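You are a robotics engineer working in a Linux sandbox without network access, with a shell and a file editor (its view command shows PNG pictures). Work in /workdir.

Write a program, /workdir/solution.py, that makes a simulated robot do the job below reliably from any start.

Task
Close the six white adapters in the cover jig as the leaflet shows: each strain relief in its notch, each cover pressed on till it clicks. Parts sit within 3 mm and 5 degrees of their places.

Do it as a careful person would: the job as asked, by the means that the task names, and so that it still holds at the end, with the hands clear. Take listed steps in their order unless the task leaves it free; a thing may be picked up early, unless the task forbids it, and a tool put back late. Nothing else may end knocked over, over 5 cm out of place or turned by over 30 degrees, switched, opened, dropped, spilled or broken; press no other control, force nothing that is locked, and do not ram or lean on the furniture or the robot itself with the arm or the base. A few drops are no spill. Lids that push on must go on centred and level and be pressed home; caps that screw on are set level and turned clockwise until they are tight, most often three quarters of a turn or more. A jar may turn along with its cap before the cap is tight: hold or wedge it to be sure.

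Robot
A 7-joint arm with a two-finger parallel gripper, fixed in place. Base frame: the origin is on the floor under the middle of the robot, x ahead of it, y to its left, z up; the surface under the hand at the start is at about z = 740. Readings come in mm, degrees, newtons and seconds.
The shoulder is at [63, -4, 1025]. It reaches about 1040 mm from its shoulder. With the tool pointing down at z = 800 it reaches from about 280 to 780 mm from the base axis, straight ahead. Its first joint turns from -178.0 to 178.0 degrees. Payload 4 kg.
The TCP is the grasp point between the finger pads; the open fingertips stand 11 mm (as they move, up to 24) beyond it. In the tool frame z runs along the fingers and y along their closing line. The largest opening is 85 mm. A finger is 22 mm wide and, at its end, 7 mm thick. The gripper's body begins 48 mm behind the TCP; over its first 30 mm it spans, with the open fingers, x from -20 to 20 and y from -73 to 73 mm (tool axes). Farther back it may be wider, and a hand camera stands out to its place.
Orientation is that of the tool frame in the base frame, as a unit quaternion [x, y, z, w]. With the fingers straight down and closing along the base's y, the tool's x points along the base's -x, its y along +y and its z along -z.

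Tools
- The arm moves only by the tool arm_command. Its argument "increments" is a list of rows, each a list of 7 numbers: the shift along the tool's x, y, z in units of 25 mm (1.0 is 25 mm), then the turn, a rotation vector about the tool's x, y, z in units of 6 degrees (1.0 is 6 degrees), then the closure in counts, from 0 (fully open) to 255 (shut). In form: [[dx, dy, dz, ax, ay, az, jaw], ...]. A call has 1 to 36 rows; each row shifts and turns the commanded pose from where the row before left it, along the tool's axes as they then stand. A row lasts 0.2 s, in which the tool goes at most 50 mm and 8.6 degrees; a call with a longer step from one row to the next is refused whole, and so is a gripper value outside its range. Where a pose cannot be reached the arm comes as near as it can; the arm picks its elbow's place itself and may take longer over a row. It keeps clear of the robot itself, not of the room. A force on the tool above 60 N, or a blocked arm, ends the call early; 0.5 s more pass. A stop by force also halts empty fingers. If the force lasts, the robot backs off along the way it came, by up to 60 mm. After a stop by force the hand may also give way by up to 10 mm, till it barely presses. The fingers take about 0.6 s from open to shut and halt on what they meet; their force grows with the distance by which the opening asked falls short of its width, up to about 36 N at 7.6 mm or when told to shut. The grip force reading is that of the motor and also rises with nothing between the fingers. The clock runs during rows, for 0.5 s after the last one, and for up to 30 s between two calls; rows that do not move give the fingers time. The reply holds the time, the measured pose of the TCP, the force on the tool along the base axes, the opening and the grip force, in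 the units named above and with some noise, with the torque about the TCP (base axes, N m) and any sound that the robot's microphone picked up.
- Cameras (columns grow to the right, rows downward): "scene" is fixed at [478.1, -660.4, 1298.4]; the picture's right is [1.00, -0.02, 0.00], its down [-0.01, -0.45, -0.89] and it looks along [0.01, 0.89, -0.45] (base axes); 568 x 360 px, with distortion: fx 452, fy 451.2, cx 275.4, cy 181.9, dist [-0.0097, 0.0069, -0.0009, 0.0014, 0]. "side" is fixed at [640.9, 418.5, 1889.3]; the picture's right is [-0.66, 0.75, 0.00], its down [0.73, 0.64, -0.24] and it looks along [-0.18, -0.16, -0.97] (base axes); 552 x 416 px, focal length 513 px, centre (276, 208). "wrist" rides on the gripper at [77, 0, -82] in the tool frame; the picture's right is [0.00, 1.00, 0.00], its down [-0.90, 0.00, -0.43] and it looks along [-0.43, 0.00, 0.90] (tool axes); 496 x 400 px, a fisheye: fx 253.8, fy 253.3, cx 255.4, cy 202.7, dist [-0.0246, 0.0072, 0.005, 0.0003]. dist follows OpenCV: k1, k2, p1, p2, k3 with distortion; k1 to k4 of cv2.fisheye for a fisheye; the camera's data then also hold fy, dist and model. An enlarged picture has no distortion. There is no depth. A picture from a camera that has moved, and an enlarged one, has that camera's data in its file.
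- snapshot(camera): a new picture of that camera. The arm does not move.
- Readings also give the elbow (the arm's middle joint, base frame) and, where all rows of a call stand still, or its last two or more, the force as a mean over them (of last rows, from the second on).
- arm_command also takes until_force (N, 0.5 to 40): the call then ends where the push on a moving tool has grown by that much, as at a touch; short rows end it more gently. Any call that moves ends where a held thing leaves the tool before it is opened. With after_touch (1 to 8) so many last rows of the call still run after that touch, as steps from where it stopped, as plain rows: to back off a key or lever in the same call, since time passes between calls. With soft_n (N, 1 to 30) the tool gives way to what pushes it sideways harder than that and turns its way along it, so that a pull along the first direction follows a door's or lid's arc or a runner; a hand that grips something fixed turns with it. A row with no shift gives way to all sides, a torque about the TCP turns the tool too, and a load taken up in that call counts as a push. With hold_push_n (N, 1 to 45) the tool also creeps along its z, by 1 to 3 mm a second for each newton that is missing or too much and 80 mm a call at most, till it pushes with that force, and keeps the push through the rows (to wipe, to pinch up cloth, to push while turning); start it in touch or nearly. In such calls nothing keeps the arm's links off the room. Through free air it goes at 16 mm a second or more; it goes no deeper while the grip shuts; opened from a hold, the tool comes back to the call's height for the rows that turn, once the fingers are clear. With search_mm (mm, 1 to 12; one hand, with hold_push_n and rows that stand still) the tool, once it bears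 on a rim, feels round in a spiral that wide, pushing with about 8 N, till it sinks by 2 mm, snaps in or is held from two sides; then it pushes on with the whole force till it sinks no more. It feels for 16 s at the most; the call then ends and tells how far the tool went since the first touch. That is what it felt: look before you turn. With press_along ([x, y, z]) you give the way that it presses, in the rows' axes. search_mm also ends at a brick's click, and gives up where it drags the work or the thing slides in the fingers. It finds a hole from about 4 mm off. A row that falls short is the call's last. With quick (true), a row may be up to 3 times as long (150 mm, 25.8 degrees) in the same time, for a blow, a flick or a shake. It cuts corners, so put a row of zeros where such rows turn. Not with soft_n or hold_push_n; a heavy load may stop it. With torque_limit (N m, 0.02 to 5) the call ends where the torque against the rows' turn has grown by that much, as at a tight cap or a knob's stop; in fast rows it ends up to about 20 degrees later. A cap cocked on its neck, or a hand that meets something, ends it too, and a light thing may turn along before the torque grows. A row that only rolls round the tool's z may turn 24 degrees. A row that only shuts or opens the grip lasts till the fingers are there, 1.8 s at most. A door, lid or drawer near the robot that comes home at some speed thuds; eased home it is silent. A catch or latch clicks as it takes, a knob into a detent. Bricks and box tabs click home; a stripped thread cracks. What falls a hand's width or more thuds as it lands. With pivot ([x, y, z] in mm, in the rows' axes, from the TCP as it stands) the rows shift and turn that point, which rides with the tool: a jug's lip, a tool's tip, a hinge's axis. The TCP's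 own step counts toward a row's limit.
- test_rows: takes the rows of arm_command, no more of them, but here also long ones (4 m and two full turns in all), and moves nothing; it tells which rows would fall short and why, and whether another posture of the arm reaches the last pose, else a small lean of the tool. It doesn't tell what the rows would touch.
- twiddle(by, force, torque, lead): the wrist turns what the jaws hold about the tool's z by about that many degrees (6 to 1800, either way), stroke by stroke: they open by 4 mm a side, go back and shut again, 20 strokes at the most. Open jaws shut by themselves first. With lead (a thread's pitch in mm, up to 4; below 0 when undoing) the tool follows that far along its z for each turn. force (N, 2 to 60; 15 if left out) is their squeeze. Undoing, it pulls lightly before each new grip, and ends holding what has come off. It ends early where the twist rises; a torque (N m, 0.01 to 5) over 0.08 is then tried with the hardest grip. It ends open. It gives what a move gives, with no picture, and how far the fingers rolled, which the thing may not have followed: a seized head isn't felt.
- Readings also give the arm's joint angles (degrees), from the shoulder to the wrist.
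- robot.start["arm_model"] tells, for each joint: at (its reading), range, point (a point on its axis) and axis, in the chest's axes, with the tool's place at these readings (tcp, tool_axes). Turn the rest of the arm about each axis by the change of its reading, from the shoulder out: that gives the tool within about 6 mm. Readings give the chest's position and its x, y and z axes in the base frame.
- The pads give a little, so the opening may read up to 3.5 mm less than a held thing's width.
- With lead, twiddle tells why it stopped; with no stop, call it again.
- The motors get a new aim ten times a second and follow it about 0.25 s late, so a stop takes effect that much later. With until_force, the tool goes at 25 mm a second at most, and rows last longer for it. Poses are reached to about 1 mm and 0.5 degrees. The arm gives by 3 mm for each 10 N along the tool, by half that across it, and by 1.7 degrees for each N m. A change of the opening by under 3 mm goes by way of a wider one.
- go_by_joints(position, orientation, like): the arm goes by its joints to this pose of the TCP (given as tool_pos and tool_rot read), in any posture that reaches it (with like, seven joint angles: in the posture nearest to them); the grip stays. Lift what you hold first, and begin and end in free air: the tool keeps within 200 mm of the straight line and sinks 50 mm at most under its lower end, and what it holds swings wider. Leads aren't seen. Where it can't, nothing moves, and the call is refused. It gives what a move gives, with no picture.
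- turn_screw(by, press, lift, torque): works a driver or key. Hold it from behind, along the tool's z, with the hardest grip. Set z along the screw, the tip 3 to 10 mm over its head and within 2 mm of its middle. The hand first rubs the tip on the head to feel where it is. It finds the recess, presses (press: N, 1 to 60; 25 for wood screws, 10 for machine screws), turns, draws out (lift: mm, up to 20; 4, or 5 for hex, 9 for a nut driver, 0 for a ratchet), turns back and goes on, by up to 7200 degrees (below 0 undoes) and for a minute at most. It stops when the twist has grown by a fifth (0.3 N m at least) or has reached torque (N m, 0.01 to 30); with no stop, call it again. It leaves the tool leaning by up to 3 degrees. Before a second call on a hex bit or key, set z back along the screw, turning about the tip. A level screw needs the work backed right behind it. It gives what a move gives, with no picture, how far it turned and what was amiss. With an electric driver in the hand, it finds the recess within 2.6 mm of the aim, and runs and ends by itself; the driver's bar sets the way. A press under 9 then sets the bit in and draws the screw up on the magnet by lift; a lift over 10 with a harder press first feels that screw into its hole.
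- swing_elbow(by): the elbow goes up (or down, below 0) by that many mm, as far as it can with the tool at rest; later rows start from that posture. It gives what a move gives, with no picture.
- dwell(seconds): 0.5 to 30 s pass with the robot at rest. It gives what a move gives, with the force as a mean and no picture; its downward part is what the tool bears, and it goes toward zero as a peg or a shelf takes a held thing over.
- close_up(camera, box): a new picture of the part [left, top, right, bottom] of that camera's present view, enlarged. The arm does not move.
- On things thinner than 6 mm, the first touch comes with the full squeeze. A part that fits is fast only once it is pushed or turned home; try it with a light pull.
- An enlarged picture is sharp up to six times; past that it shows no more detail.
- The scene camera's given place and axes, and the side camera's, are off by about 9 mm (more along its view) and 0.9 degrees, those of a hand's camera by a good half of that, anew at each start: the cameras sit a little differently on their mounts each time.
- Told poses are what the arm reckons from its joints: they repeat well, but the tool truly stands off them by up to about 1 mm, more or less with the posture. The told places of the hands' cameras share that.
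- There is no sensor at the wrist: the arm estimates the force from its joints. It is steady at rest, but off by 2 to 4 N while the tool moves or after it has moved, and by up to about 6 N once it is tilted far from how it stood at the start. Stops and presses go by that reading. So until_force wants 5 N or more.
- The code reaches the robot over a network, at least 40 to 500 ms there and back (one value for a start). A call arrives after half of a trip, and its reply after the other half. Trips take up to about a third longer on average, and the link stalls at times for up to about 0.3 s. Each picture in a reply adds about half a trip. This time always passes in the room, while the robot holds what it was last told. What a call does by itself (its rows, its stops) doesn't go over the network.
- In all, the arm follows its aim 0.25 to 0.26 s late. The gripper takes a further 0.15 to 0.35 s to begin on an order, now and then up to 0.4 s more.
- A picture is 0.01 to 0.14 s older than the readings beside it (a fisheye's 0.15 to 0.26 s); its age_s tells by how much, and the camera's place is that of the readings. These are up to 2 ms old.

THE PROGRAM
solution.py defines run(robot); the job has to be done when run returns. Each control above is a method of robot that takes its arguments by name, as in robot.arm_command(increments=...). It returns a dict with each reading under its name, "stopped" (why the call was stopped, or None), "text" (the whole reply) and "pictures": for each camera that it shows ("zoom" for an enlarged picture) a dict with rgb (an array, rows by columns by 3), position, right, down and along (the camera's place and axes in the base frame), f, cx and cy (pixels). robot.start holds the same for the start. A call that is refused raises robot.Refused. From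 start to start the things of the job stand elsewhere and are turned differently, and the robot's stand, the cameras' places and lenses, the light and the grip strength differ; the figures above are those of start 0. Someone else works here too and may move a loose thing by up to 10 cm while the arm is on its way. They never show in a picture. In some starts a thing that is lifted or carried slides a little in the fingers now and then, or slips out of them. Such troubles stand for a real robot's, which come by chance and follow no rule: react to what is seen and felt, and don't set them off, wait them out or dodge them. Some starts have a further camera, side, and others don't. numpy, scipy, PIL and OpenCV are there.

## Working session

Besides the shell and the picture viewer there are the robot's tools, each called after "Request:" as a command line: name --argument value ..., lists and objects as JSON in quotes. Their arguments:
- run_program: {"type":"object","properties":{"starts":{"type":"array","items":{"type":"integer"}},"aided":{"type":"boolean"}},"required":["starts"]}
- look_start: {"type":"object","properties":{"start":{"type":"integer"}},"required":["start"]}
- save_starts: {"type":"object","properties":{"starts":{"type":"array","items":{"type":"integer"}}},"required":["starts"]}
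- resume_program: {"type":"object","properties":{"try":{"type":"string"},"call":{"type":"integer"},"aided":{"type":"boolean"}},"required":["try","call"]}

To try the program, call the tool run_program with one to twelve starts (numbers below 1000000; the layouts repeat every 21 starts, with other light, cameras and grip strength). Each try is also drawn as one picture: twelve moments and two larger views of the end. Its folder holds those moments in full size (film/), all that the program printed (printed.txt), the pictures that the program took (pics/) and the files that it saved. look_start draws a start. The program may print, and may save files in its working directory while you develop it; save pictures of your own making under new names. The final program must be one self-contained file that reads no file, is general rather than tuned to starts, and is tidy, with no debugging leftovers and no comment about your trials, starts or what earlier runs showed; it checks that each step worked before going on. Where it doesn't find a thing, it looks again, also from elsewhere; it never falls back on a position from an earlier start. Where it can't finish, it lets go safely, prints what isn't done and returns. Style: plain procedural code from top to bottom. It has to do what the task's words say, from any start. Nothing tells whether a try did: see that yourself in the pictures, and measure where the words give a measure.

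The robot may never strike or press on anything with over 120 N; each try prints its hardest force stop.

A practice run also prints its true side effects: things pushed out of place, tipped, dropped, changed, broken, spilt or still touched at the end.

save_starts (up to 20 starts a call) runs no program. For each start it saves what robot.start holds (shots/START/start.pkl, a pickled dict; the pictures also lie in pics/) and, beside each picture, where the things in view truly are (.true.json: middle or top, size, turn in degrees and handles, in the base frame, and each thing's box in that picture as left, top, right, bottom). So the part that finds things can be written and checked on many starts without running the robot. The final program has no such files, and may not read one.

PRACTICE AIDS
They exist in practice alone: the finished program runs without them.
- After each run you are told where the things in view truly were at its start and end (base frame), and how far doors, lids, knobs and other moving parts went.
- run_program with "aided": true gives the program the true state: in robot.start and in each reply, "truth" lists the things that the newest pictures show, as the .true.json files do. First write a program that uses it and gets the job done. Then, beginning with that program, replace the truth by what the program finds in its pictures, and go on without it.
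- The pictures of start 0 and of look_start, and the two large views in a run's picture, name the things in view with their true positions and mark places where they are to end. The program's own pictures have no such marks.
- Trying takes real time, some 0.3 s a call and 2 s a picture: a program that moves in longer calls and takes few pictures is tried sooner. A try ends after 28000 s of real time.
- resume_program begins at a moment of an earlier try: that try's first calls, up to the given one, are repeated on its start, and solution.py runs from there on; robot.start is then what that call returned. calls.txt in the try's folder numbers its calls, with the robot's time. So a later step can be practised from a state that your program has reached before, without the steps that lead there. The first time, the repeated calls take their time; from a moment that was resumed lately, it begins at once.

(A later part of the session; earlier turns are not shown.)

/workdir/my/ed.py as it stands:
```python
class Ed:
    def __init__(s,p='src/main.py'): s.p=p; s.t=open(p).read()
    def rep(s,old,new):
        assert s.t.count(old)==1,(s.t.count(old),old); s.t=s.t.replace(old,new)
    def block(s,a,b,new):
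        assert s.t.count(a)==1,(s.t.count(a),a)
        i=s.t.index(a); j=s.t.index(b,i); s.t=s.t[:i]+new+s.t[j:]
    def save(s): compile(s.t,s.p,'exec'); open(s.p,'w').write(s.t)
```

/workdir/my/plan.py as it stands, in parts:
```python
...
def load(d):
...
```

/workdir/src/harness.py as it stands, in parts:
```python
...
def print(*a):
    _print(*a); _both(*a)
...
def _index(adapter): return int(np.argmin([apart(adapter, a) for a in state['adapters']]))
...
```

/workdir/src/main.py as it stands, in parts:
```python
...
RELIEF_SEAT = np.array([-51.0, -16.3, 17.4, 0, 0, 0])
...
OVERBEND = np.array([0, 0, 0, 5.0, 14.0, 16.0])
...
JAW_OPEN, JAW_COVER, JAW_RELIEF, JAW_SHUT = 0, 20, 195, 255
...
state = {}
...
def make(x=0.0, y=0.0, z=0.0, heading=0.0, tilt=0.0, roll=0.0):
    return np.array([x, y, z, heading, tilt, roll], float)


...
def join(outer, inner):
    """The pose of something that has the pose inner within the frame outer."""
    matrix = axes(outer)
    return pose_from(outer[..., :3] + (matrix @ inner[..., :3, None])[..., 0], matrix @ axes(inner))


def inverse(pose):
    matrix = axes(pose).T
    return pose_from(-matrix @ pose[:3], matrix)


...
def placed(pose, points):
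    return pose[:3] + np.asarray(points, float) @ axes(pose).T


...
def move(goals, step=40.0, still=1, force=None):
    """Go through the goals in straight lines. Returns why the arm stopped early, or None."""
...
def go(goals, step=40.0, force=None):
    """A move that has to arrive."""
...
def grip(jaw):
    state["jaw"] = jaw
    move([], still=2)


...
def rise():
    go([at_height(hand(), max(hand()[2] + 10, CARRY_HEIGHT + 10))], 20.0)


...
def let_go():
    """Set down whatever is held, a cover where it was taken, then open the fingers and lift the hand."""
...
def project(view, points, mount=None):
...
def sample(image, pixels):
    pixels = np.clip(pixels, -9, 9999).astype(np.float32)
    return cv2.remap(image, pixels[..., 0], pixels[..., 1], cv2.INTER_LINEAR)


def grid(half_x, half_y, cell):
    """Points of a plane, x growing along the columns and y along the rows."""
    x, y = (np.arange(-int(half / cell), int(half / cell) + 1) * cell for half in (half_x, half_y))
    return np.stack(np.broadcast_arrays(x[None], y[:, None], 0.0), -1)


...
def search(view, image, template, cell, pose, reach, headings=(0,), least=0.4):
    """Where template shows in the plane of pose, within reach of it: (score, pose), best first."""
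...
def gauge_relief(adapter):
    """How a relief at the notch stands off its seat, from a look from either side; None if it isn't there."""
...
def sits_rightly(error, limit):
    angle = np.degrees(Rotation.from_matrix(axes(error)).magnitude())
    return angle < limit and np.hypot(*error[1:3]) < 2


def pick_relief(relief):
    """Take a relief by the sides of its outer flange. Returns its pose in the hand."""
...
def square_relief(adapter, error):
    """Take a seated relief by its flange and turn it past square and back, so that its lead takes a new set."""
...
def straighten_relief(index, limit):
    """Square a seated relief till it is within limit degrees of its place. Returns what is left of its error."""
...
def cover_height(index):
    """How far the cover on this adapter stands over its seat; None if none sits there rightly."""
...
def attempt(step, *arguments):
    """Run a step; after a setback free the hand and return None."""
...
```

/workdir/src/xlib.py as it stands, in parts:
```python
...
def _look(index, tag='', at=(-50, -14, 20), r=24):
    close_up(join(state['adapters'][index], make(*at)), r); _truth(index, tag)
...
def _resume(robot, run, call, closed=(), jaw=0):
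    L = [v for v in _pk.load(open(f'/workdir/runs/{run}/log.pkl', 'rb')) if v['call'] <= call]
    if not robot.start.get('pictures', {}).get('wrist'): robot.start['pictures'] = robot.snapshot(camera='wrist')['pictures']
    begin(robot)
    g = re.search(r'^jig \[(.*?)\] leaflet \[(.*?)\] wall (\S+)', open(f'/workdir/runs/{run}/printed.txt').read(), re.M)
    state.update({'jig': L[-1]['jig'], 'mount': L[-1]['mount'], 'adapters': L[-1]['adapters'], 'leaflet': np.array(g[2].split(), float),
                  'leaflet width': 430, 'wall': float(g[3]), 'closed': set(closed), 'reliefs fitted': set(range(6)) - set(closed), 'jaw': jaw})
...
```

```bash
cd /workdir; cat > my/rollstat.py <<'EOF'
import re,glob,sys,collections,numpy as np
S=collections.defaultdict(list)
for d in sorted(sum((glob.glob(g) for g in sys.argv[1:]),[])):
    t=open(d+'/printed.txt').read()
    for i in range(6):
        f=re.search(rf'^@ {i} feed (.*)',t,re.M); f=f[1] if f else 'std'+d[5:8]
        g=re.findall(rf'^@ {i} gauge \[(.*?)\]',t,re.M); c=re.findall(rf'^@ {i} cover \[(.*?)\].*?tilt (\d+)',t,re.M)
        if g and c:
            g0=np.array(g[0].split(),float); c0=np.array(c[0][0].split(),float)
            S[(i%2,f)].append((g0[3],g0[4],g0[5],c0[3],c0[4],c0[5],int(c[0][1])))
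for k in sorted(S):
    a=np.array(S[k]); print(k,len(a),'mean',a.mean(0).round(1),'tilts',np.sort(a[:,6]).astype(int))
EOF
python3 my/rollstat.py 'runs/028_*' 'runs/029_*' 'runs/030_*' 'runs/032_*' 'runs/033_*'; cat my/wires3.py
```

```text
(0, 'aside 0 over 16') 3 mean [-3.7 -0.4  0.3 -6.2 -0.4  1.7  2.3] tilts [1 2 4]
(0, 'aside 0 over 8') 1 mean [-1.7  0.   0.8 -2.   0.   1.   0. ] tilts [0]
(0, 'aside 10 over -7 twist 0') 12 mean [-0.7  0.2  0.6 -0.7  0.2  0.5  0.9] tilts [0 0 1 1 1 1 1 1 1 1 1 2]
(0, 'aside 10 over 0') 3 mean [ 0.3  0.8  0.1  1.9  0.8 -2.6  2.3] tilts [2 2 3]
(0, 'aside 10 over 16') 1 mean [-6.3 -0.9  0.4 -5.8 -1.   2.8  3. ] tilts [3]
(0, 'aside 10 over 8') 3 mean [-0.5  0.2  0.8 -2.1 -0.3  1.3  1. ] tilts [1 1 1]
(0, 'aside 12 over -4 twist 0') 11 mean [ 0.1 -0.   0.4  0.5 -0.1 -0.6  1.1] tilts [0 0 0 0 1 1 1 1 2 2 4]
(0, 'aside 12 over -6 twist 0') 11 mean [-0.3 -0.1  0.1 -0.2  0.2 -0.2  0.5] tilts [0 0 0 0 0 1 1 1 1 1 1]
(0, 'aside 13 over 0') 1 mean [ 2.1  1.  -0.9  3.   0.9  1.4  2. ] tilts [2]
(0, 'aside 13 over 8') 4 mean [-0.3 -0.2  0.4 -0.6 -0.4  0.3  1.2] tilts [1 1 1 2]
(0, 'aside 17 over -6 twist 0') 12 mean [ 0.1  0.1  0.3  0.3  0.2 -0.6  1.4] tilts [0 0 1 1 1 1 1 1 2 3 3 3]
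(0, 'aside 3.5 over 0') 3 mean [-0.3  0.3  0.6  1.4  0.5 -2.8  3.7] tilts [2 3 6]
(0, 'aside 3.5 over 16') 2 mean [-1.8  0.2  0.5 -3.4  0.7  3.3  3. ] tilts [1 5]
(0, 'aside 3.5 over 8') 1 mean [-0.7  0.4  0.6 -1.3  1.3  0.9  1. ] tilts [1]
(0, 'aside 7 over 0') 5 mean [ 1.1  0.5 -0.4  2.   0.2 -1.8  2.2] tilts [1 2 2 2 4]
(0, 'aside 7 over 16') 3 mean [-4.1 -1.1  1.5 -5.6 -0.7 -1.6  1. ] tilts [1 1 1]
(0, 'aside 7 over 8') 3 mean [ 0.  -0.4  1.  -1.4 -0.4  1.4  1.7] tilts [1 2 2]
(0, 'aside 8 over -6 twist 0') 12 mean [-0.5  0.3  0.1 -0.4  0.3  0.7  1.4] tilts [0 0 0 0 0 1 1 1 1 2 3 8]
(0, 'aside 8 over -6 twist 12') 12 mean [-1.1 -0.2  0.5 -1.9 -0.3  1.5  1.8] tilts [1 1 1 1 1 1 1 2 3 3 3 4]
(0, 'std028') 24 mean [ 0.8  0.5  0.1  2.2  0.5 -2.9  3.5] tilts [0 1 1 1 1 2 2 2 2 2 3 3 3 3 3 4 4 5 5 5 7 7 8 9]
(0, 'std033') 36 mean [-0.6  0.2  0.5 -0.7  0.1  0.5  1.2] tilts [0 0 0 0 0 0 0 0 0 0 0 1 1 1 1 1 1 1 1 1 1 1 1 1 1 1 1 1 1 2 2 2 2 3 6 9]
(1, 'aside 0 over 0') 7 mean [-0.   0.7  0.7 -0.3  0.8  6.3  5.6] tilts [1 4 5 6 7 7 9]
(1, 'aside 10 over 0') 4 mean [ 0.   0.7  0.2 -0.4  1.   2.5  2.5] tilts [2 2 3 3]
(1, 'aside 12 over -6 twist 0') 17 mean [0.4 0.4 1.1 0.5 0.3 2.3 2.1] tilts [0 0 1 1 1 1 1 2 2 2 2 2 2 3 4 4 7]
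(1, 'aside 12 over -6 twist 15') 12 mean [ 0.7  0.1  0.3  1.  -0.2  1.6  1.9] tilts [0 1 1 1 1 1 2 2 2 2 4 6]
(1, 'aside 12 over 0 twist -20') 6 mean [ 1.9  0.1 -0.2  3.4  0.2 -3.6  2. ] tilts [1 2 2 2 2 3]
(1, 'aside 12 over 0 twist 0') 9 mean [0.2 0.6 0.6 0.  1.3 3.2 3.3] tilts [1 2 2 2 2 3 4 6 8]
(1, 'aside 12 over 0 twist 20') 15 mean [0.3 0.2 0.4 0.2 0.3 2.9 2.1] tilts [1 1 1 1 1 1 1 2 2 2 3 3 3 4 6]
(1, 'aside 12 over 7 twist 0') 8 mean [1.6 0.4 0.3 3.4 1.2 1.4 1.9] tilts [1 1 1 2 2 2 3 3]
(1, 'aside 13 over 0') 7 mean [-0.2  0.4  0.5 -0.3  1.2  2.9  3. ] tilts [1 1 1 2 3 5 8]
(1, 'aside 17 over 0 twist 0') 4 mean [-0.6  1.2  1.  -0.6  1.   3.6  4.2] tilts [2 4 4 7]
(1, 'aside 3.5 over 0') 5 mean [-0.4  0.7  1.5 -0.3  0.9  4.3  4.4] tilts [2 4 4 6 6]
(1, 'aside 7 over 0') 11 mean [-0.3  0.7  0.9 -0.1  1.1  3.5  3.4] tilts [1 2 2 2 3 3 4 4 4 5 7]
(1, 'std028') 27 mean [0.2 0.5 0.7 0.2 1.1 4.  2.9] tilts [0 0 1 1 1 1 2 2 2 2 2 2 2 2 2 3 3 3 3 3 4 4 4 6 6 8 9]
(1, 'std033') 36 mean [ 0.1  0.6  0.3 -0.   0.6  2.4  2.5] tilts [0 0 0 0 1 1 1 1 1 1 1 1 1 1 2 2 2 2 2 2 2 2 3 3 3 3 3 4 5 5 5 5 5 5 7 9]
import sys,pickle,re,numpy as np,cv2
sys.path.insert(0,'src'); import main as m
from main import *
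T=[]
for d in sys.argv[2:]:
    L=pickle.load(open(d+'/log.pkl','rb')); txt=open(d+'/printed.txt').read()
    feeds={int(i):re.sub('[a-z]+ ','',f).replace(' ','/') for i,f in re.findall(r'@ (\d) feed (.*)',txt)}
    for i in range(6):
        vs=[v for v in L if v.get('tag') and v['tag'][0]==i and v['tag'][1].startswith('wire')]
        if not vs: continue
        v=vs[-1]; m.state.update(jig=v['jig'],mount=v['mount']); a=v['adapters'][i]
        pts=placed(make(-37,-9,20),grid(17,21,0.2))
        im=sample(v['rgb'],project(v,placed(a,pts)))
        red,green=im[...,0].astype(float),im[...,1].astype(float)
        beyond=np.abs(pts[...,:2])-[45,22]; depth=7-np.linalg.norm(np.maximum(beyond,0),axis=-1)
        isred=(green+10<0.52*(red+10))&(depth>0.8)&(pts[...,1]>-16.3+6)&(pts[...,0]<-40)
        dd=np.sort(depth[isred]); dmin=dd[25] if len(dd)>25 else 9
        im=np.ascontiguousarray(im.transpose(1,0,2)[::-1,::-1]); im=cv2.resize(im,(158,128),interpolation=cv2.INTER_AREA)
        cv2.putText(im,f"{d.split('start')[1]}.{i} {feeds.get(i,'')}",(2,11),0,0.4,(255,0,255),1); cv2.putText(im,f"{dmin:.1f}",(2,124),0,0.45,(0,255,255),1)
        T.append((dmin,im))
T.sort(key=lambda t:t[0]); print([round(t[0],1) for t in T if t[0]<6.9],len(T))
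tiles=[t[1] for t in T][:int(sys.argv[1])]
while len(tiles)%8: tiles.append(tiles[0]*0)
cv2.imwrite('my/a.png',np.vstack([np.hstack(tiles[i:i+8]) for i in range(0,len(tiles),8)])[...,::-1])
```

```bash
cd /workdir; cat > my/wires4.py <<'EOF'
import sys,pickle,re,glob,numpy as np,cv2
sys.path.insert(0,'src'); import main as m
from main import *
T=[]
for d in sorted(sum((glob.glob(g) for g in sys.argv[1:]),[])):
    L=pickle.load(open(d+'/log.pkl','rb')); t=open(d+'/printed.txt').read()
    for i in range(6):
        vs=[v for v in L if v.get('tag') and v['tag'][0]==i and v['tag'][1].startswith('wire')]
        g=re.findall(rf'^@ {i} gauge \[(.*?)\]',t,re.M); c=re.findall(rf'^@ {i} cover \[(.*?)\].*?tilt (\d+)',t,re.M)
        if not vs or not c: continue
        g0=np.array(g[-1].split(),float); c0=np.array(c[0][0].split(),float)
        roll=np.sign(c0[5])*int(c[0][1])
        v=vs[-1]; m.state.update(jig=v['jig'],mount=v['mount']); a=v['adapters'][i]
        im=sample(v['rgb'],project(v,placed(a,placed(make(-38,-9,20),grid(17,21,0.2)))))
        im=np.ascontiguousarray(im.transpose(1,0,2)[::-1,::-1]); im=cv2.resize(im,(158,128),interpolation=cv2.INTER_AREA)
        cv2.putText(im,f"{d.split('start')[1]}.{i}",(2,11),0,0.4,(255,0,255),1); cv2.putText(im,f"{g0[5]:.0f}>{roll:.0f}",(2,124),0,0.5,(0,255,255),2)
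        T.append((roll,i,im))
T.sort(key=lambda t:-t[0])
tiles=[t[2] for t in T[:24]]+[t[2] for t in T if t[1]%2][-16:]+[t[2] for t in T if t[1]%2==0][-16:]
cv2.imwrite('my/a.png',np.vstack([np.hstack(tiles[i:i+8]) for i in range(0,len(tiles),8)])[...,::-1])
EOF
python3 my/wires4.py 'runs/033_*'
```

```text
(no output)
```

View /workdir/my/a.png

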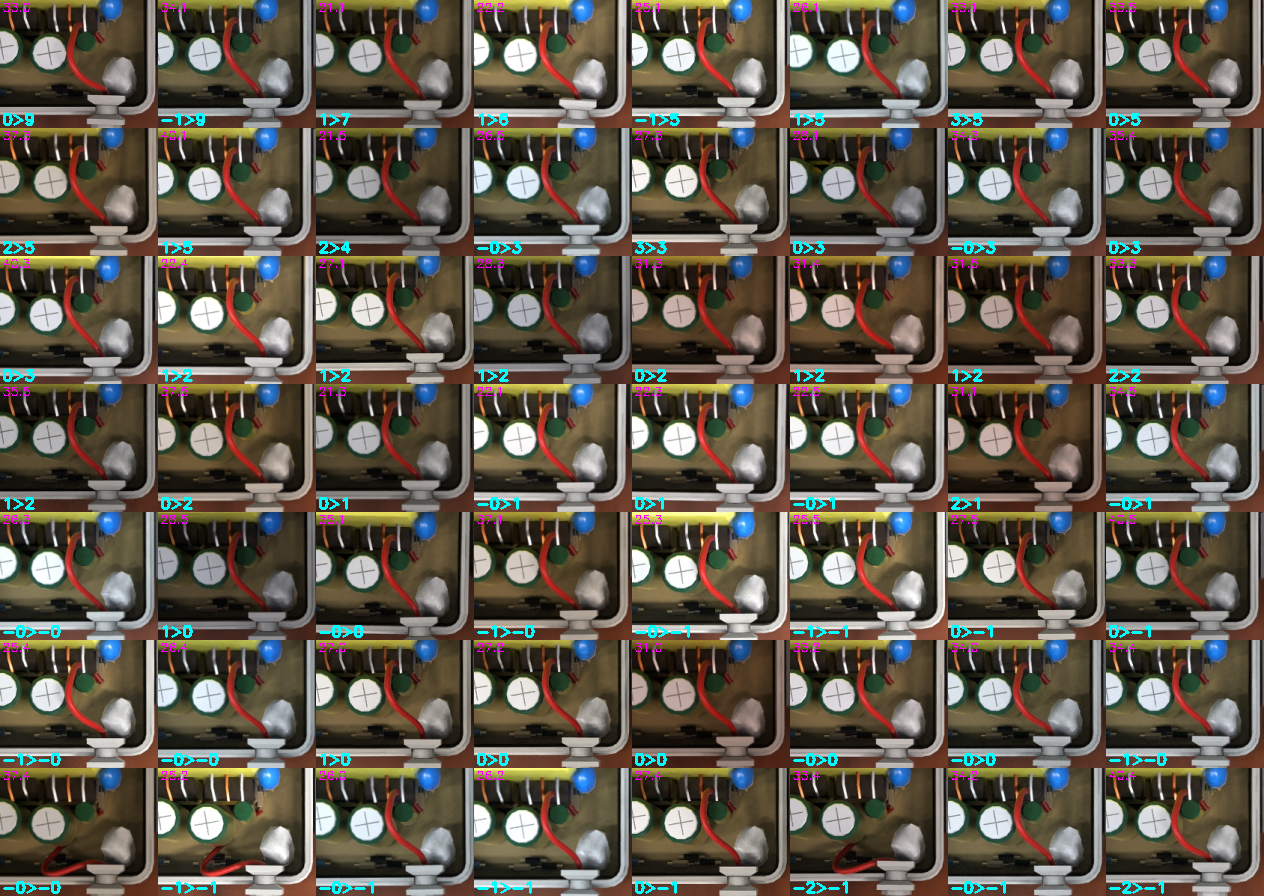

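```bash
cd /workdir; cat > src/x10.py <<'EOF'

CASES = {822: ('033_start37', 462, 3), 638: ('033_start21', 382, 1)}
def twist_relief(adapter, error, rolls, hold=1):
    seat = join(adapter, RELIEF_SEAT + make(error[0]))
    held = pick_relief(join(seat, make(0.2, error[1])))
    for r in rolls:
        go([join(join(seat, make(roll=r)), inverse(held))], 2.0)
        if hold > 1 and r == rolls[0]: move([], still=hold)
    _look(_index(adapter), 'held', (-58, -16, 17), 18)
    grip(JAW_RELIEF)
    _look(_index(adapter), 'open', (-58, -16, 17), 18)
    rise()
def _run(robot):
    run_, call, i = CASES[min(CASES, key=lambda t: abs(t - robot.start['time']))]
    _resume(robot, run_, call, range(6), JAW_COVER)
    a = state['adapters'][i]
    for rolls, hold in (((-8,), 1), ((-16,), 1), ((-25,), 1), ((-25, 0), 30)):
        e = gauge_relief(a)
        print('@ twist', rolls, hold); twist_relief(a, e, rolls, hold)
    gauge_relief(a); print('@ height', cover_height(i))
EOF
cat src/main.py src/harness.py src/xlib.py src/x10.py > solution.py
```

```text
(no output)
```

Request:
resume_program --try "033_start37" --call 462 --aided true

```text
start 37: the program ran to its end; ended at 933 s after 69 calls; force stops 0; side effects: none; picture: runs/036_start37/film.png
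truly, at the start (base frame, mm): open white adapter middle [366.0, 500.0, 764.0], turned -45.0 degrees; open white adapter middle [426.0, 439.0, 764.0], turned -45.0 degrees; open white adapter middle [487.0, 378.0, 764.0], turned -45.0 degrees; open white adapter middle [548.0, 317.0, 764.0], turned -45.0 degrees; open white adapter middle [609.0, 257.0, 764.0], turned -45.0 degrees; open white adapter middle [670.0, 196.0, 764.0], turned -45.0 degrees; white strain relief middle [318.0, 437.0, 753.0], turned -57.0 degrees; white strain relief middle [383.0, 372.0, 753.0], turned -35.0 degrees; white strain relief middle [440.0, 314.0, 753.0], turned -53.0 degrees; white strain relief middle [505.0, 249.0, 753.0], turned -31.0 degrees; white strain relief middle [561.0, 193.0, 753.0], turned -55.0 degrees; white strain relief middle [626.0, 129.0, 753.0], turned -36.0 degrees; white adapter cover middle [155.0, 468.0, 749.0], turned 116.0 degrees; white adapter cover middle [225.0, 605.0, 749.0], turned 16.0 degrees; white adapter cover middle [292.0, 744.0, 749.0], turned -106.0 degrees; white adapter cover middle [800.0, 123.0, 749.0], turned -51.0 degrees
truly, at the end (base frame, mm): open white adapter middle [366.0, 500.0, 764.0], turned -45.0 degrees; open white adapter middle [426.0, 439.0, 764.0], turned -45.0 degrees; open white adapter middle [487.0, 378.0, 764.0], turned -45.0 degrees; open white adapter middle [548.0, 317.0, 764.0], turned -44.0 degrees; open white adapter middle [609.0, 257.0, 764.0], turned -45.0 degrees; open white adapter middle [670.0, 196.0, 764.0], turned -45.0 degrees; white strain relief middle [337.0, 448.0, 766.0], turned -45.0 degrees; white strain relief middle [397.0, 387.0, 765.0], turned -44.0 degrees; white strain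 relief middle [458.0, 326.0, 766.0], turned -46.0 degrees; white strain relief middle [520.0, 265.0, 765.0], turned -46.0 degrees; white strain relief middle [579.0, 205.0, 766.0], turned -45.0 degrees; white strain relief middle [640.0, 143.0, 766.0], turned -45.0 degrees; white adapter cover middle [366.0, 500.0, 776.0], turned -44.0 degrees; white adapter cover middle [426.0, 439.0, 776.0], turned -45.0 degrees; white adapter cover middle [487.0, 378.0, 776.0], turned -45.0 degrees; white adapter cover middle [609.0, 257.0, 776.0], turned -45.0 degrees
```

Request:
resume_program --try "033_start21" --call 382 --aided true

```text
start 21: the program crashed; ended at 722 s after 57 calls; force stops 0; side effects: none; picture: runs/037_start21/film.png
truly, at the start (base frame, mm): open white adapter middle [366.0, 500.0, 764.0], turned -45.0 degrees; open white adapter middle [426.0, 439.0, 764.0], turned -45.0 degrees; open white adapter middle [487.0, 378.0, 764.0], turned -45.0 degrees; open white adapter middle [548.0, 317.0, 764.0], turned -45.0 degrees; open white adapter middle [609.0, 257.0, 764.0], turned -45.0 degrees; open white adapter middle [670.0, 196.0, 764.0], turned -45.0 degrees; white strain relief middle [318.0, 437.0, 753.0], turned -57.0 degrees; white strain relief middle [383.0, 372.0, 753.0], turned -35.0 degrees; white strain relief middle [440.0, 314.0, 753.0], turned -53.0 degrees; white strain relief middle [505.0, 249.0, 753.0], turned -31.0 degrees; white strain relief middle [561.0, 193.0, 753.0], turned -55.0 degrees; white strain relief middle [626.0, 129.0, 753.0], turned -36.0 degrees; white adapter cover middle [188.0, 452.0, 749.0], turned 18.0 degrees; white adapter cover middle [225.0, 576.0, 749.0], turned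 22.0 degrees; white adapter cover middle [406.0, 672.0, 749.0], turned 19.0 degrees; white adapter cover middle [898.0, 160.0, 749.0], turned 82.0 degrees
truly, at the end (base frame, mm): open white adapter middle [365.0, 500.0, 764.0], turned -45.0 degrees; open white adapter middle [427.0, 439.0, 764.0], turned -44.0 degrees; open white adapter middle [487.0, 378.0, 764.0], turned -45.0 degrees; open white adapter middle [548.0, 318.0, 764.0], turned -46.0 degrees; open white adapter middle [609.0, 257.0, 764.0], turned -45.0 degrees; open white adapter middle [670.0, 196.0, 764.0], turned -45.0 degrees; white strain relief middle [336.0, 448.0, 766.0], turned -45.0 degrees; white strain relief middle [398.0, 387.0, 765.0], turned -47.0 degrees; white strain relief middle [458.0, 326.0, 765.0], turned -45.0 degrees; white strain relief middle [519.0, 266.0, 765.0], turned -45.0 degrees; white strain relief middle [579.0, 205.0, 765.0], turned -47.0 degrees; white strain relief middle [640.0, 144.0, 765.0], turned -46.0 degrees; white adapter cover middle [365.0, 500.0, 776.0], turned -45.0 degrees; white adapter cover middle [427.0, 439.0, 776.0], turned -44.0 degrees; white adapter cover middle [487.0, 378.0, 776.0], turned -45.0 degrees; white adapter cover middle [548.0, 318.0, 776.0], turned -45.0 degrees
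                                                                                                                                                                                                                                                                                                                                                                                                                                                                                                                                                                                                                                                                                                                                                                                                                                                                                                                                                                                                                                                                                                                                                                                                                                                                                                                                                                                                                                                                                                                                                                                                                                                                                                                                      
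Traceback (most recent call last):
  File "solution.py", line 1323, in run
    try: _run(robot)
         ~~~~^^^^^^^
  File "solution.py", line 1402, in _run
    print('@ twist', rolls, hold); twist_relief(a, e, rolls, hold)
                                   ~~~~~~~~~~~~^^^^^^^^^^^^^^^^^^^
  File "solution.py", line 1388, in twist_relief
    held = pick_relief(join(seat, make(0.2, error[1])))
  File "solution.py", line 1293, in g
    r = f(*a, **k)
  File "solution.py", line 725, in pick_relief
    raise Setback("the fingers missed a strain relief")
<run_path>.Setback: the fingers missed a strain relief
```

```bash
cd /workdir; grep -h -E "^@|!!" runs/036_*/printed.txt runs/037_*/printed.txt | cut -c1-150
```

```text
@ 3 cover [ 0.   0.7  0.5 -0.7  0.7  5. ] view 2 [-57.6 -15.4  16. ] yaw -0 tilt 5
@ twist (-8,) 1
@ 3 held view 3 [-59.  -16.8  16. ] yaw -0 tilt 3
@ 3 open view 4 [-59.  -16.8  16. ] yaw -0 tilt 3
@ 3 cover [-0.8 -0.5  0.4 -0.1  1.  -2.4] view 6 [-59.  -16.8  16. ] yaw -0 tilt 3
@ twist (-16,) 1
@ 3 held view 7 [-58.3 -17.5  17. ] yaw 1 tilt 19
@ 3 open view 8 [-58.3 -16.1  16. ] yaw -4 tilt 7
@ 3 cover [-0.1 -0.5  0.3 -3.3  2.  -4. ] view 10 [-57.6 -16.8  16. ] yaw -3 tilt 4
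@ twist (-25,) 1
@ 3 held view 11 [-58.3 -17.5  16. ] yaw -0 tilt 27
@ 3 open view 12 [-58.3 -16.1  16. ] yaw -3 tilt 8
@ 3 cover [-0.4 -0.6  1.  -2.3  2.1 -4.6] view 14 [-58.3 -16.1  16. ] yaw -2 tilt 5
@ twist (-25, 0) 30
@ 3 held view 15 [-58.3 -16.1  16. ] yaw -1 tilt 4
@ 3 open view 16 [-57.6 -16.8  16. ] yaw -1 tilt 4
@ 3 cover [-0.4 -0.4  0.6 -1.1  2.6 -3.8] view 18 [-57.6 -16.8  16. ] yaw -1 tilt 4
@ height -1.3365699042640529
@ 1 cover [ 0.2  0.8  0.8 -1.2  2.1  6.3] view 2 [-57.8 -15.3  15.7] yaw -1 tilt 7
@ twist (-8,) 1
@ 1 held view 3 [-57.8 -16.7  15.7] yaw -2 tilt 2
@ 1 open view 4 [-57.8 -16.7  15.7] yaw -1 tilt 2
@ 1 cover [-0.  -0.4  0.8 -1.2  1.9 -0.4] view 6 [-57.8 -16.7  15.7] yaw -1 tilt 2
@ twist (-16,) 1
@ 1 held view 7 [-57.8 -16.7  15.7] yaw -2 tilt 17
@ 1 open view 8 [-57.8 -16.7  15.7] yaw -4 tilt 13
@ 1 cover [ -0.4  -0.4   0.7  -3.6   2.9 -12.4] view 10 [-57.8 -16.7  15.7] yaw -4 tilt 13
@ twist (-25,) 1
@ 1 held view 11 [-57.8 -16.7  15.7] yaw -5 tilt 35
@ 1 open view 12 [-57.8 -16.7  15.7] yaw -8 tilt 33
@ 1 cover [ -0.8  -0.8   0.6  -5.3   4.6 -10.2] view 14 [-57.8 -16.7  15.7] yaw -8 tilt 33
@ twist (-25, 0) 30
```

```bash
cd /workdir; cat > /tmp/e5.py <<'EOF'
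import sys; sys.path.insert(0,'my')
from ed import Ed
e=Ed()
e.block('def square_relief(adapter, error):','def straighten_relief','''def square_relief(adapter, error):
    """Take a seated relief by its flange and turn it past square and back, so that its lead takes a new set.

    The soft pads hold it as askew as it was, so the hand has to make up the whole error.
    """
    seat = join(adapter, RELIEF_SEAT + make(error[0]))
    square = make(0, 0, 0, *-error[3:]) * (np.abs(error) > 1.5)
    past = np.sign(square) * OVERBEND * (np.abs(error) > 2.5)
    start = make(tilt=max(0, -square[4] - past[4]))
    held = pick_relief(join(seat, start + make(0.2, error[1], error[2] if past[4] else 0)))
    go([join(join(seat, start + turn), inverse(held)) for turn in (square + past, square)], 2.0)
    grip(JAW_RELIEF)
    rise()


''')
e.rep("OVERBEND = np.array([0, 0, 0, 5.0, 14.0, 16.0])","OVERBEND = np.array([0, 0, 0, 3.0, 14.0, 8.0])")
e.save()
EOF
python3 /tmp/e5.py; cat > src/x10.py <<'EOF'

CASES = {822: ('033_start37', 462, 3), 638: ('033_start21', 382, 1), 648: ('033_start33', 396, 0), 680: ('033_start34', 381, 1)}
_grip = grip
def grip(jaw):
    if jaw == JAW_RELIEF: _look(I[0], 'held', (-58, -16, 17), 18)
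    _grip(jaw)
    if jaw == JAW_SHUT: _look(I[0], 'shut', (-58, -16, 17), 18)
I = [0]
def _run(robot):
    run_, call, i = CASES[min(CASES, key=lambda t: abs(t - robot.start['time']))]
    _resume(robot, run_, call, range(6) if call != 381 else (0, 1, 2, 4, 5), JAW_COVER)
    a = state['adapters'][i]; I[0] = i
    straighten_relief(i, 2.2)
    print('@ spoil yaw'); e = gauge_relief(a); square_relief(a, make(e[0], e[1], 0, 6))
    straighten_relief(i, 2.2)
    print('@ height', cover_height(i))
EOF
cat src/main.py src/harness.py src/xlib.py src/x10.py > solution.py
```

```text
(no output)
```

Request:
resume_program --try "033_start37" --call 462 --aided true

```text
start 37: the program ran to its end; ended at 975 s after 101 calls; force stops 0; side effects: none; picture: runs/038_start37/film.png
truly, at the start (base frame, mm): open white adapter middle [366.0, 500.0, 764.0], turned -45.0 degrees; open white adapter middle [426.0, 439.0, 764.0], turned -45.0 degrees; open white adapter middle [487.0, 378.0, 764.0], turned -45.0 degrees; open white adapter middle [548.0, 317.0, 764.0], turned -45.0 degrees; open white adapter middle [609.0, 257.0, 764.0], turned -45.0 degrees; open white adapter middle [670.0, 196.0, 764.0], turned -45.0 degrees; white strain relief middle [318.0, 437.0, 753.0], turned -57.0 degrees; white strain relief middle [383.0, 372.0, 753.0], turned -35.0 degrees; white strain relief middle [440.0, 314.0, 753.0], turned -53.0 degrees; white strain relief middle [505.0, 249.0, 753.0], turned -31.0 degrees; white strain relief middle [561.0, 193.0, 753.0], turned -55.0 degrees; white strain relief middle [626.0, 129.0, 753.0], turned -36.0 degrees; white adapter cover middle [155.0, 468.0, 749.0], turned 116.0 degrees; white adapter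 cover middle [225.0, 605.0, 749.0], turned 16.0 degrees; white adapter cover middle [292.0, 744.0, 749.0], turned -106.0 degrees; white adapter cover middle [800.0, 123.0, 749.0], turned -51.0 degrees
truly, at the end (base frame, mm): open white adapter middle [366.0, 500.0, 764.0], turned -45.0 degrees; open white adapter middle [426.0, 439.0, 764.0], turned -45.0 degrees; open white adapter middle [487.0, 378.0, 764.0], turned -45.0 degrees; open white adapter middle [548.0, 317.0, 764.0], turned -44.0 degrees; open white adapter middle [609.0, 257.0, 764.0], turned -45.0 degrees; open white adapter middle [670.0, 196.0, 764.0], turned -45.0 degrees; white strain relief middle [337.0, 448.0, 766.0], turned -45.0 degrees; white strain relief middle [397.0, 387.0, 765.0], turned -44.0 degrees; white strain relief middle [458.0, 326.0, 766.0], turned -46.0 degrees; white strain relief middle [519.0, 264.0, 766.0], turned -45.0 degrees; white strain relief middle [579.0, 205.0, 766.0], turned -45.0 degrees; white strain relief middle [640.0, 143.0, 766.0], turned -45.0 degrees; white adapter cover middle [366.0, 500.0, 776.0], turned -44.0 degrees; white adapter cover middle [426.0, 439.0, 776.0], turned -45.0 degrees; white adapter cover middle [487.0, 378.0, 776.0], turned -45.0 degrees; white adapter cover middle [609.0, 257.0, 776.0], turned -45.0 degrees
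```

Request:
resume_program --try "033_start33" --call 396 --aided true

```text
start 33: the program ran to its end; ended at 826 s after 131 calls; force stops 0; side effects: none; picture: runs/039_start33/film.png
truly, at the start (base frame, mm): open white adapter middle [366.0, 571.0, 764.0], turned -45.0 degrees; open white adapter middle [426.0, 510.0, 764.0], turned -45.0 degrees; open white adapter middle [487.0, 449.0, 764.0], turned -45.0 degrees; open white adapter middle [548.0, 388.0, 764.0], turned -45.0 degrees; open white adapter middle [609.0, 327.0, 764.0], turned -45.0 degrees; open white adapter middle [670.0, 267.0, 764.0], turned -45.0 degrees; white strain relief middle [318.0, 507.0, 753.0], turned -57.0 degrees; white strain relief middle [383.0, 442.0, 753.0], turned -35.0 degrees; white strain relief middle [440.0, 385.0, 753.0], turned -53.0 degrees; white strain relief middle [505.0, 320.0, 753.0], turned -31.0 degrees; white strain relief middle [561.0, 264.0, 753.0], turned -55.0 degrees; white strain relief middle [626.0, 199.0, 753.0], turned -36.0 degrees; white adapter cover middle [125.0, 545.0, 749.0], turned -171.0 degrees; white adapter cover middle [264.0, 672.0, 749.0], turned -176.0 degrees; white adapter cover middle [450.0, 752.0, 749.0], turned 85.0 degrees; white adapter cover middle [862.0, 333.0, 749.0], turned 129.0 degrees
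truly, at the end (base frame, mm): open white adapter middle [366.0, 571.0, 764.0], turned -46.0 degrees; open white adapter middle [426.0, 510.0, 764.0], turned -45.0 degrees; open white adapter middle [487.0, 449.0, 764.0], turned -45.0 degrees; open white adapter middle [548.0, 388.0, 764.0], turned -45.0 degrees; open white adapter middle [609.0, 327.0, 764.0], turned -45.0 degrees; open white adapter middle [670.0, 267.0, 764.0], turned -45.0 degrees; white strain relief middle [336.0, 519.0, 766.0], turned -46.0 degrees; white strain relief middle [397.0, 458.0, 765.0], turned -46.0 degrees; white strain relief middle [457.0, 397.0, 766.0], turned -46.0 degrees; white strain relief middle [518.0, 336.0, 765.0], turned -46.0 degrees; white strain relief middle [580.0, 275.0, 766.0], turned -46.0 degrees; white strain relief middle [640.0, 214.0, 765.0], turned -46.0 degrees; white adapter cover middle [366.0, 571.0, 776.0], turned -46.0 degrees; white adapter cover middle [426.0, 510.0, 776.0], turned -45.0 degrees; white adapter cover middle [487.0, 449.0, 776.0], turned -45.0 degrees; white adapter cover middle [548.0, 388.0, 776.0], turned -46.0 degrees
```

Request:
resume_program --try "033_start34" --call 381 --aided true

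```text
start 34: the program ran to its end; ended at 788 s after 71 calls; force stops 0; side effects: none; picture: runs/040_start34/film.png
truly, at the start (base frame, mm): open white adapter middle [295.0, 500.0, 764.0], turned -45.0 degrees; open white adapter middle [356.0, 439.0, 764.0], turned -45.0 degrees; open white adapter middle [416.0, 378.0, 764.0], turned -45.0 degrees; open white adapter middle [477.0, 317.0, 764.0], turned -45.0 degrees; open white adapter middle [538.0, 257.0, 764.0], turned -45.0 degrees; open white adapter middle [599.0, 196.0, 764.0], turned -45.0 degrees; white strain relief middle [247.0, 437.0, 753.0], turned -57.0 degrees; white strain relief middle [312.0, 372.0, 753.0], turned -35.0 degrees; white strain relief middle [369.0, 314.0, 753.0], turned -53.0 degrees; white strain relief middle [434.0, 249.0, 753.0], turned -31.0 degrees; white strain relief middle [491.0, 193.0, 753.0], turned -55.0 degrees; white strain relief middle [555.0, 129.0, 753.0], turned -36.0 degrees; white adapter cover middle [194.0, 574.0, 749.0], turned 125.0 degrees; white adapter cover middle [89.0, 443.0, 749.0], turned 71.0 degrees; white adapter cover middle [359.0, 701.0, 749.0], turned 47.0 degrees; white adapter cover middle [777.0, 133.0, 749.0], turned 111.0 degrees
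truly, at the end (base frame, mm): open white adapter middle [295.0, 500.0, 764.0], turned -45.0 degrees; open white adapter middle [356.0, 439.0, 764.0], turned -46.0 degrees; open white adapter middle [416.0, 379.0, 764.0], turned -45.0 degrees; open white adapter middle [477.0, 318.0, 764.0], turned -45.0 degrees; open white adapter middle [538.0, 257.0, 764.0], turned -45.0 degrees; open white adapter middle [599.0, 196.0, 764.0], turned -45.0 degrees; white strain relief middle [266.0, 448.0, 766.0], turned -46.0 degrees; white strain relief middle [326.0, 387.0, 765.0], turned -45.0 degrees; white strain relief middle [387.0, 326.0, 765.0], turned -45.0 degrees; white strain relief middle [448.0, 265.0, 765.0], turned -45.0 degrees; white strain relief middle [509.0, 205.0, 766.0], turned -45.0 degrees; white strain relief middle [570.0, 144.0, 765.0], turned -44.0 degrees; white adapter cover middle [356.0, 439.0, 776.0], turned -46.0 degrees; white adapter cover middle [295.0, 500.0, 776.0], turned -45.0 degrees; white adapter cover middle [416.0, 379.0, 776.0], turned -45.0 degrees; white adapter cover middle [777.0, 133.0, 749.0], turned 111.0 degrees
```

```bash
cd /workdir; grep -h -E "^@|!!" runs/038_*/printed.txt runs/039_*/printed.txt runs/040_*/printed.txt | cut -c1-150
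```

```text
@ 3 cover [ 0.   0.8  0.6 -0.8  0.9  4.5] view 2 [-57.6 -15.4  16. ] yaw -0 tilt 5
@ 3 shut view 3 [-57.6 -15.4  16. ] yaw -0 tilt 5
@ 3 held view 4 [-58.3 -16.1  16. ] yaw -0 tilt 2
@ 3 cover [ 0.1  0.2  0.6 -0.8  1.4  1.6] view 6 [-58.3 -16.1  16. ] yaw -0 tilt 2
@ 3 shut view 7 [-57.6 -15.4  16. ] yaw -1 tilt 2
@ 3 held view 8 [-57.6 -16.8  16. ] yaw -0 tilt 1
@ 3 cover [ 0.2 -0.5  0.3 -0.9  1.7  0.8] view 10 [-57.6 -16.8  16. ] yaw -0 tilt 1
@ spoil yaw
@ 3 cover [ 0.4 -0.4  0.3 -0.8  1.7  0.6] view 12 [-57.6 -16.8  16. ] yaw -0 tilt 1
@ 3 shut view 13 [-57.6 -16.8  17. ] yaw -0 tilt 1
@ 3 held view 14 [-57.6 -15.4  17. ] yaw -6 tilt 1
@ 3 cover [ 0.2  1.5  0.1 -0.3  1.1  3.1] view 16 [-58.3 -14.7  16. ] yaw -0 tilt 4
@ 3 shut view 17 [-57.6 -15.4  17. ] yaw -0 tilt 5
@ 3 held view 18 [-59.  -16.8  16. ] yaw -0 tilt 2
@ 3 cover [-0.8 -0.2  0.6 -0.2  2.   1.8] view 20 [-59.  -16.8  16. ] yaw -0 tilt 2
@ 3 shut view 21 [-58.3 -16.1  16. ] yaw -0 tilt 2
@ 3 held view 22 [-59.  -16.8  17. ] yaw -1 tilt 1
@ 3 cover [-0.7 -0.4  0.1 -1.3  0.6  1.8] view 24 [-59.  -16.8  16. ] yaw -1 tilt 2
@ 3 shut view 25 [-59.  -16.8  16. ] yaw -1 tilt 2
@ 3 held view 26 [-59.  -16.8  17. ] yaw -0 tilt 0
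@ 3 cover [-0.8 -0.4  0.6 -0.5  0.2 -0.1] view 28 [-59.  -16.8  17. ] yaw -0 tilt 0
@ height -0.845476864024512
@ 0 cover [ 0.1  0.3  0.4 -2.3  0.   8.4] view 2 [-57.3 -16.3  16.8] yaw -2 tilt 9
@ 0 shut view 3 [-57.3 -16.3  16.8] yaw -2 tilt 3
@ 0 held view 4 [-58.  -17.   16.8] yaw 1 tilt 6
@ 0 cover [ 0.2  0.3  1.2 -0.6 -0.7 -5.6] view 6 [-57.3 -16.3  17.8] yaw -1 tilt 5
@ 0 shut view 7 [-57.3 -16.3  17.8] yaw -1 tilt 4
@ 0 held view 8 [-58.  -15.6  17.8] yaw -1 tilt 1
@ 0 cover [-0.4  0.9  1.  -2.1 -0.6  0.5] view 10 [-58.  -15.6  17.8] yaw -2 tilt 2
@ 0 shut view 11 [-58.  -15.6  17.8] yaw -2 tilt 2
@ 0 held view 12 [-58.  -15.6  17.8] yaw 0 tilt 2
@ 0 cover [ 0.   0.2  0.6 -2.  -1.   1.9] view 14 [-57.3 -16.3  17.8] yaw -2 tilt 2
@ 0 shut view 15 [-57.3 -16.3  17.8] yaw -2 tilt 2
@ 0 held view 16 [-57.3 -16.3  17.8] yaw 0 tilt 0
@ 0 cover [ 0.   0.2  1.2 -1.6 -0.2  0.3] view 18 [-57.3 -16.3  17.8] yaw -2 tilt 1
@ spoil yaw
@ 0 cover [ 0.   0.3  0.9 -1.6 -0.2 -0.3] view 20 [-57.3 -16.3  17.8] yaw -2 tilt 1
@ 0 shut view 21 [-57.3 -16.3  17.8] yaw -2 tilt 1
@ 0 held view 22 [-58.  -15.6  17.8] yaw -8 tilt 1
@ 0 cover [-0.3  0.9  0.6 -4.1 -0.9 -0.1] view 24 [-57.3 -14.9  17.8] yaw -4 tilt 1
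@ 0 shut view 25 [-57.3 -14.9  17.8] yaw -4 tilt 1
@ 0 held view 26 [-57.3 -16.3  17.8] yaw 0 tilt 1
@ 0 cover [-0.2  0.4  0.9 -2.2 -0.8  0.7] view 28 [-57.3 -16.3  17.8] yaw -2 tilt 1
@ 0 shut view 29 [-57.3 -14.9  17.8] yaw -3 tilt 1
@ 0 held view 30 [-57.3 -16.3  17.8] yaw -1 tilt 1
@ 0 cover [ 0.1  0.1  0.7 -2.2 -0.6  1.1] view 32 [-57.3 -16.3  17.8] yaw -2 tilt 1
@ 0 shut view 33 [-57.3 -16.3  17.8] yaw -2 tilt 1
@ 0 held view 34 [-57.3 -16.3  17.8] yaw 0 tilt 1
@ 0 cover [ 0.3  0.8  0.3 -1.1 -0.1  0.8] view 36 [-57.3 -16.3  17.8] yaw -1 tilt 1
@ height -0.37236679571657305
@ 1 cover [-0.1  0.8  0.5  0.1  0.3  9.3] view 2 [-56.5 -15.9  16.1] yaw -0 tilt 9
@ 1 shut view 3 [-56.5 -14.5  16.1] yaw -0 tilt 6
@ 1 held view 4 [-57.2 -16.6  16.1] yaw -0 tilt 4
@ 1 cover [-0.8  0.2  1.  -0.5  1.4 -0.9] view 6 [-57.2 -16.6  16.1] yaw -1 tilt 2
@ spoil yaw
@ 1 cover [-0.8  0.3  1.3 -0.5  1.3 -1.4] view 8 [-57.2 -16.6  16.1] yaw -1 tilt 2
@ 1 shut view 9 [-56.5 -15.9  16.1] yaw -1 tilt 1
@ 1 held view 10 [-57.9 -15.9  16.1] yaw -6 tilt 1
@ 1 cover [-1.3  1.2  0.9 -6.3  1.2 -1.9] view 12 [-56.5 -14.5  16.1] yaw -6 tilt 1
@ 1 shut view 13 [-56.5 -14.5  16.1] yaw -5 tilt 2
@ 1 held view 14 [-57.2 -16.6  17.1] yaw 1 tilt 1
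@ 1 cover [-0.8  0.5  0.8  0.7  0.9  2. ] view 16 [-57.2 -16.6  16.1] yaw 1 tilt 2
@ 1 shut view 17 [-56.5 -15.9  16.1] yaw -0 tilt 2
@ 1 held view 18 [-56.5 -15.9  17.1] yaw -0 tilt 1
@ 1 cover [-0.7  1.   0.8  0.   1.1  0.2] view 20 [-56.5 -15.9  16.1] yaw -0 tilt 1
@ height -0.31361100599976766
```

```bash
cd /workdir; cat > /tmp/e6.py <<'EOF'
import sys; sys.path.insert(0,'my')
from ed import Ed
e=Ed()
e.rep('''    The soft pads hold it as askew as it was, so the hand has to make up the whole error.
''','''    The soft pads hold it as askew as it was, but for a large roll, so the hand has to make up the error.
''')
e.rep("square = make(0, 0, 0, *-error[3:]) * (np.abs(error) > 1.5)","square = -make(0, 0, 0, *error[3:5], np.clip(error[5], -6, 6)) * (np.abs(error) > 1.5)")
e.rep("error = straighten_relief(index, 6)","error = straighten_relief(index, 5)")
e.rep("error = straighten_relief(index, 3.8)","error = straighten_relief(index, 3.3)")
e.rep("if sits_rightly(error, 5):","if sits_rightly(error, 4.3):")
assert e.t.count('    state["jaw"] = JAW_SHUT\n')==3
e.t=e.t.replace('    state["jaw"] = JAW_SHUT\n','    grip(JAW_SHUT)\n')
e.block('def attempt(step, *arguments):','def fit_all_reliefs','''def attempt(step, *arguments):
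    """Run a step; after a setback free the hand and return None."""
    troubles = (Setback, state["robot"].Refused, ValueError, cv2.error)
    try:
        result = step(*arguments)
        return False if result is None else result
    except troubles as setback:
        print("Setback:", setback)
    try:
        let_go()
    except troubles as setback:
        print("Setback:", setback)
    return None


''')
e.save()
EOF
python3 /tmp/e6.py; awk 'length>120{print FILENAME": "FNR": "$0}' src/main.py; cat > my/unused.py <<'EOF'
import ast,collections,sys
t=ast.parse(open(sys.argv[1]).read())
loads=collections.Counter(n.id for n in ast.walk(t) if isinstance(n,ast.Name) and isinstance(n.ctx,ast.Load))
for n in t.body:
    names=[n.name] if isinstance(n,(ast.FunctionDef,ast.ClassDef)) else [x.id for x in ast.walk(n) if isinstance(x,ast.Name) and isinstance(x.ctx,ast.Store)] if isinstance(n,ast.Assign) else [a.asname or a.name for a in n.names] if isinstance(n,(ast.Import,ast.ImportFrom)) else []
    for k in names:
        if not loads[k]: print('unused',k)
    if isinstance(n,ast.FunctionDef):
        l={x.id for x in ast.walk(n) if isinstance(x,ast.Name) and isinstance(x.ctx,ast.Load)}
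        s={x.id for x in ast.walk(n) if isinstance(x,ast.Name) and isinstance(x.ctx,ast.Store)}|{a.arg for a in n.args.args}
        for k in s-l-{'_'}: print('unused local',n.name,k)
EOF
python3 my/unused.py src/main.py; grep -n -B8 -A14 "left the tool'" runs/033_start21/moves.txt runs/033_start31/moves.txt | cut -d/ -f3- | cut -c1-200 | grep -E "STOP|survey|measure_cover|== "; grep -A14 "^Setback" runs/033_start21/printed.txt | cut -c1-160
```

```text
src/main.py: 544:         found.append([hit[:3] for _, hit in search(view, image, disc, cell, join(adapter, make(*mark)), reach, least=0.8)])
src/main.py: 574:         sight = join(make(*state["eye"][:3]), make(-distance * np.sin(np.radians(back)), 0, -distance * np.cos(np.radians(back))))
src/main.py: 820:     edges += [((x, y, 0), (side, 0, 0)) for x, side in ((back, -1), (front, 1)) for y in np.linspace(2 - half, half - 2, 15)]
src/main.py: 898:     elsewhere = [old for old in state["loose covers"] if apart(old, centre) > 280 and all(apart(old, new) > 45 for new in covers)]
src/main.py: 1025:     for heading, share, length in itertools.product((0, 90, 180, 270), (0, -0.4, 0.4, -0.78, 0.78), (15, 30, 50, 70, 95)):
src/main.py: 1251:                   "loose covers": [], "relief tries": [0] * 6, "reliefs fitted": set(), "closed": set(), "finished": set()})
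unused run
Setback: the hand did not get where it should (stopped in row 9: the held thing left the tool; the commanded pose is now the measured one)
== survey (0) t=409.2 call 239
survey (0) -> ()
== survey (1) t=414.7 call 243
measure_cover ([77.6 340.71 11 60 -0 0]) -> [81.15 339.76 10.34 59.65 -0 0]
survey (1) -> ([81.15 339.76 10.34 59.65 -0 0])
fit_adapter  -> ([-4.98 42.38 0.05 0 0 0], [], 0.0187)
measure_adapter (2) -> [-4.98 42.38 0.05 0 0 0]
== pick_cover ([81.15 339.76 10.34 59.65 -0 0], [0 0 5.02 0 -0 0]) t=424.9 call 250
measure_cover ([81.15 339.76 10.34 59.65 -0 0]) -> [81 339.42 10.83 59.63 -0 0]
pick_cover ([81.15 339.76 10.34 59.65 -0 0], [0 0 5.02 0 -0 0]) -> [-0.31 -0 -4.77 0.16 -0.07 0]
== put_cover_on ([-0.31 -0 -4.77 0.16 -0.07 0], 2) t=436.1 call 256
measure_cover ([-3.86 42.33 74.43 0.01 0.19 0.02], 18, 0, (0, -5, -10)) -> [-3.92 43.16 74 0.1 -0.01 -0.09]
measure_cover ([-4.98 42.52 54.8 -0 -0.01 -0.09], 18, 0, (0, -5, -10)) -> [-5.44 41.8 55.02 0.05 0.19 -0.09]
measure_cover ([-5.12 42.03 46.43 0.01 -0.23 0.09], 18, 0, (0, -5, -10)) -> [-5.17 42.07 46.21 0.04 -0.37 0.21]
```

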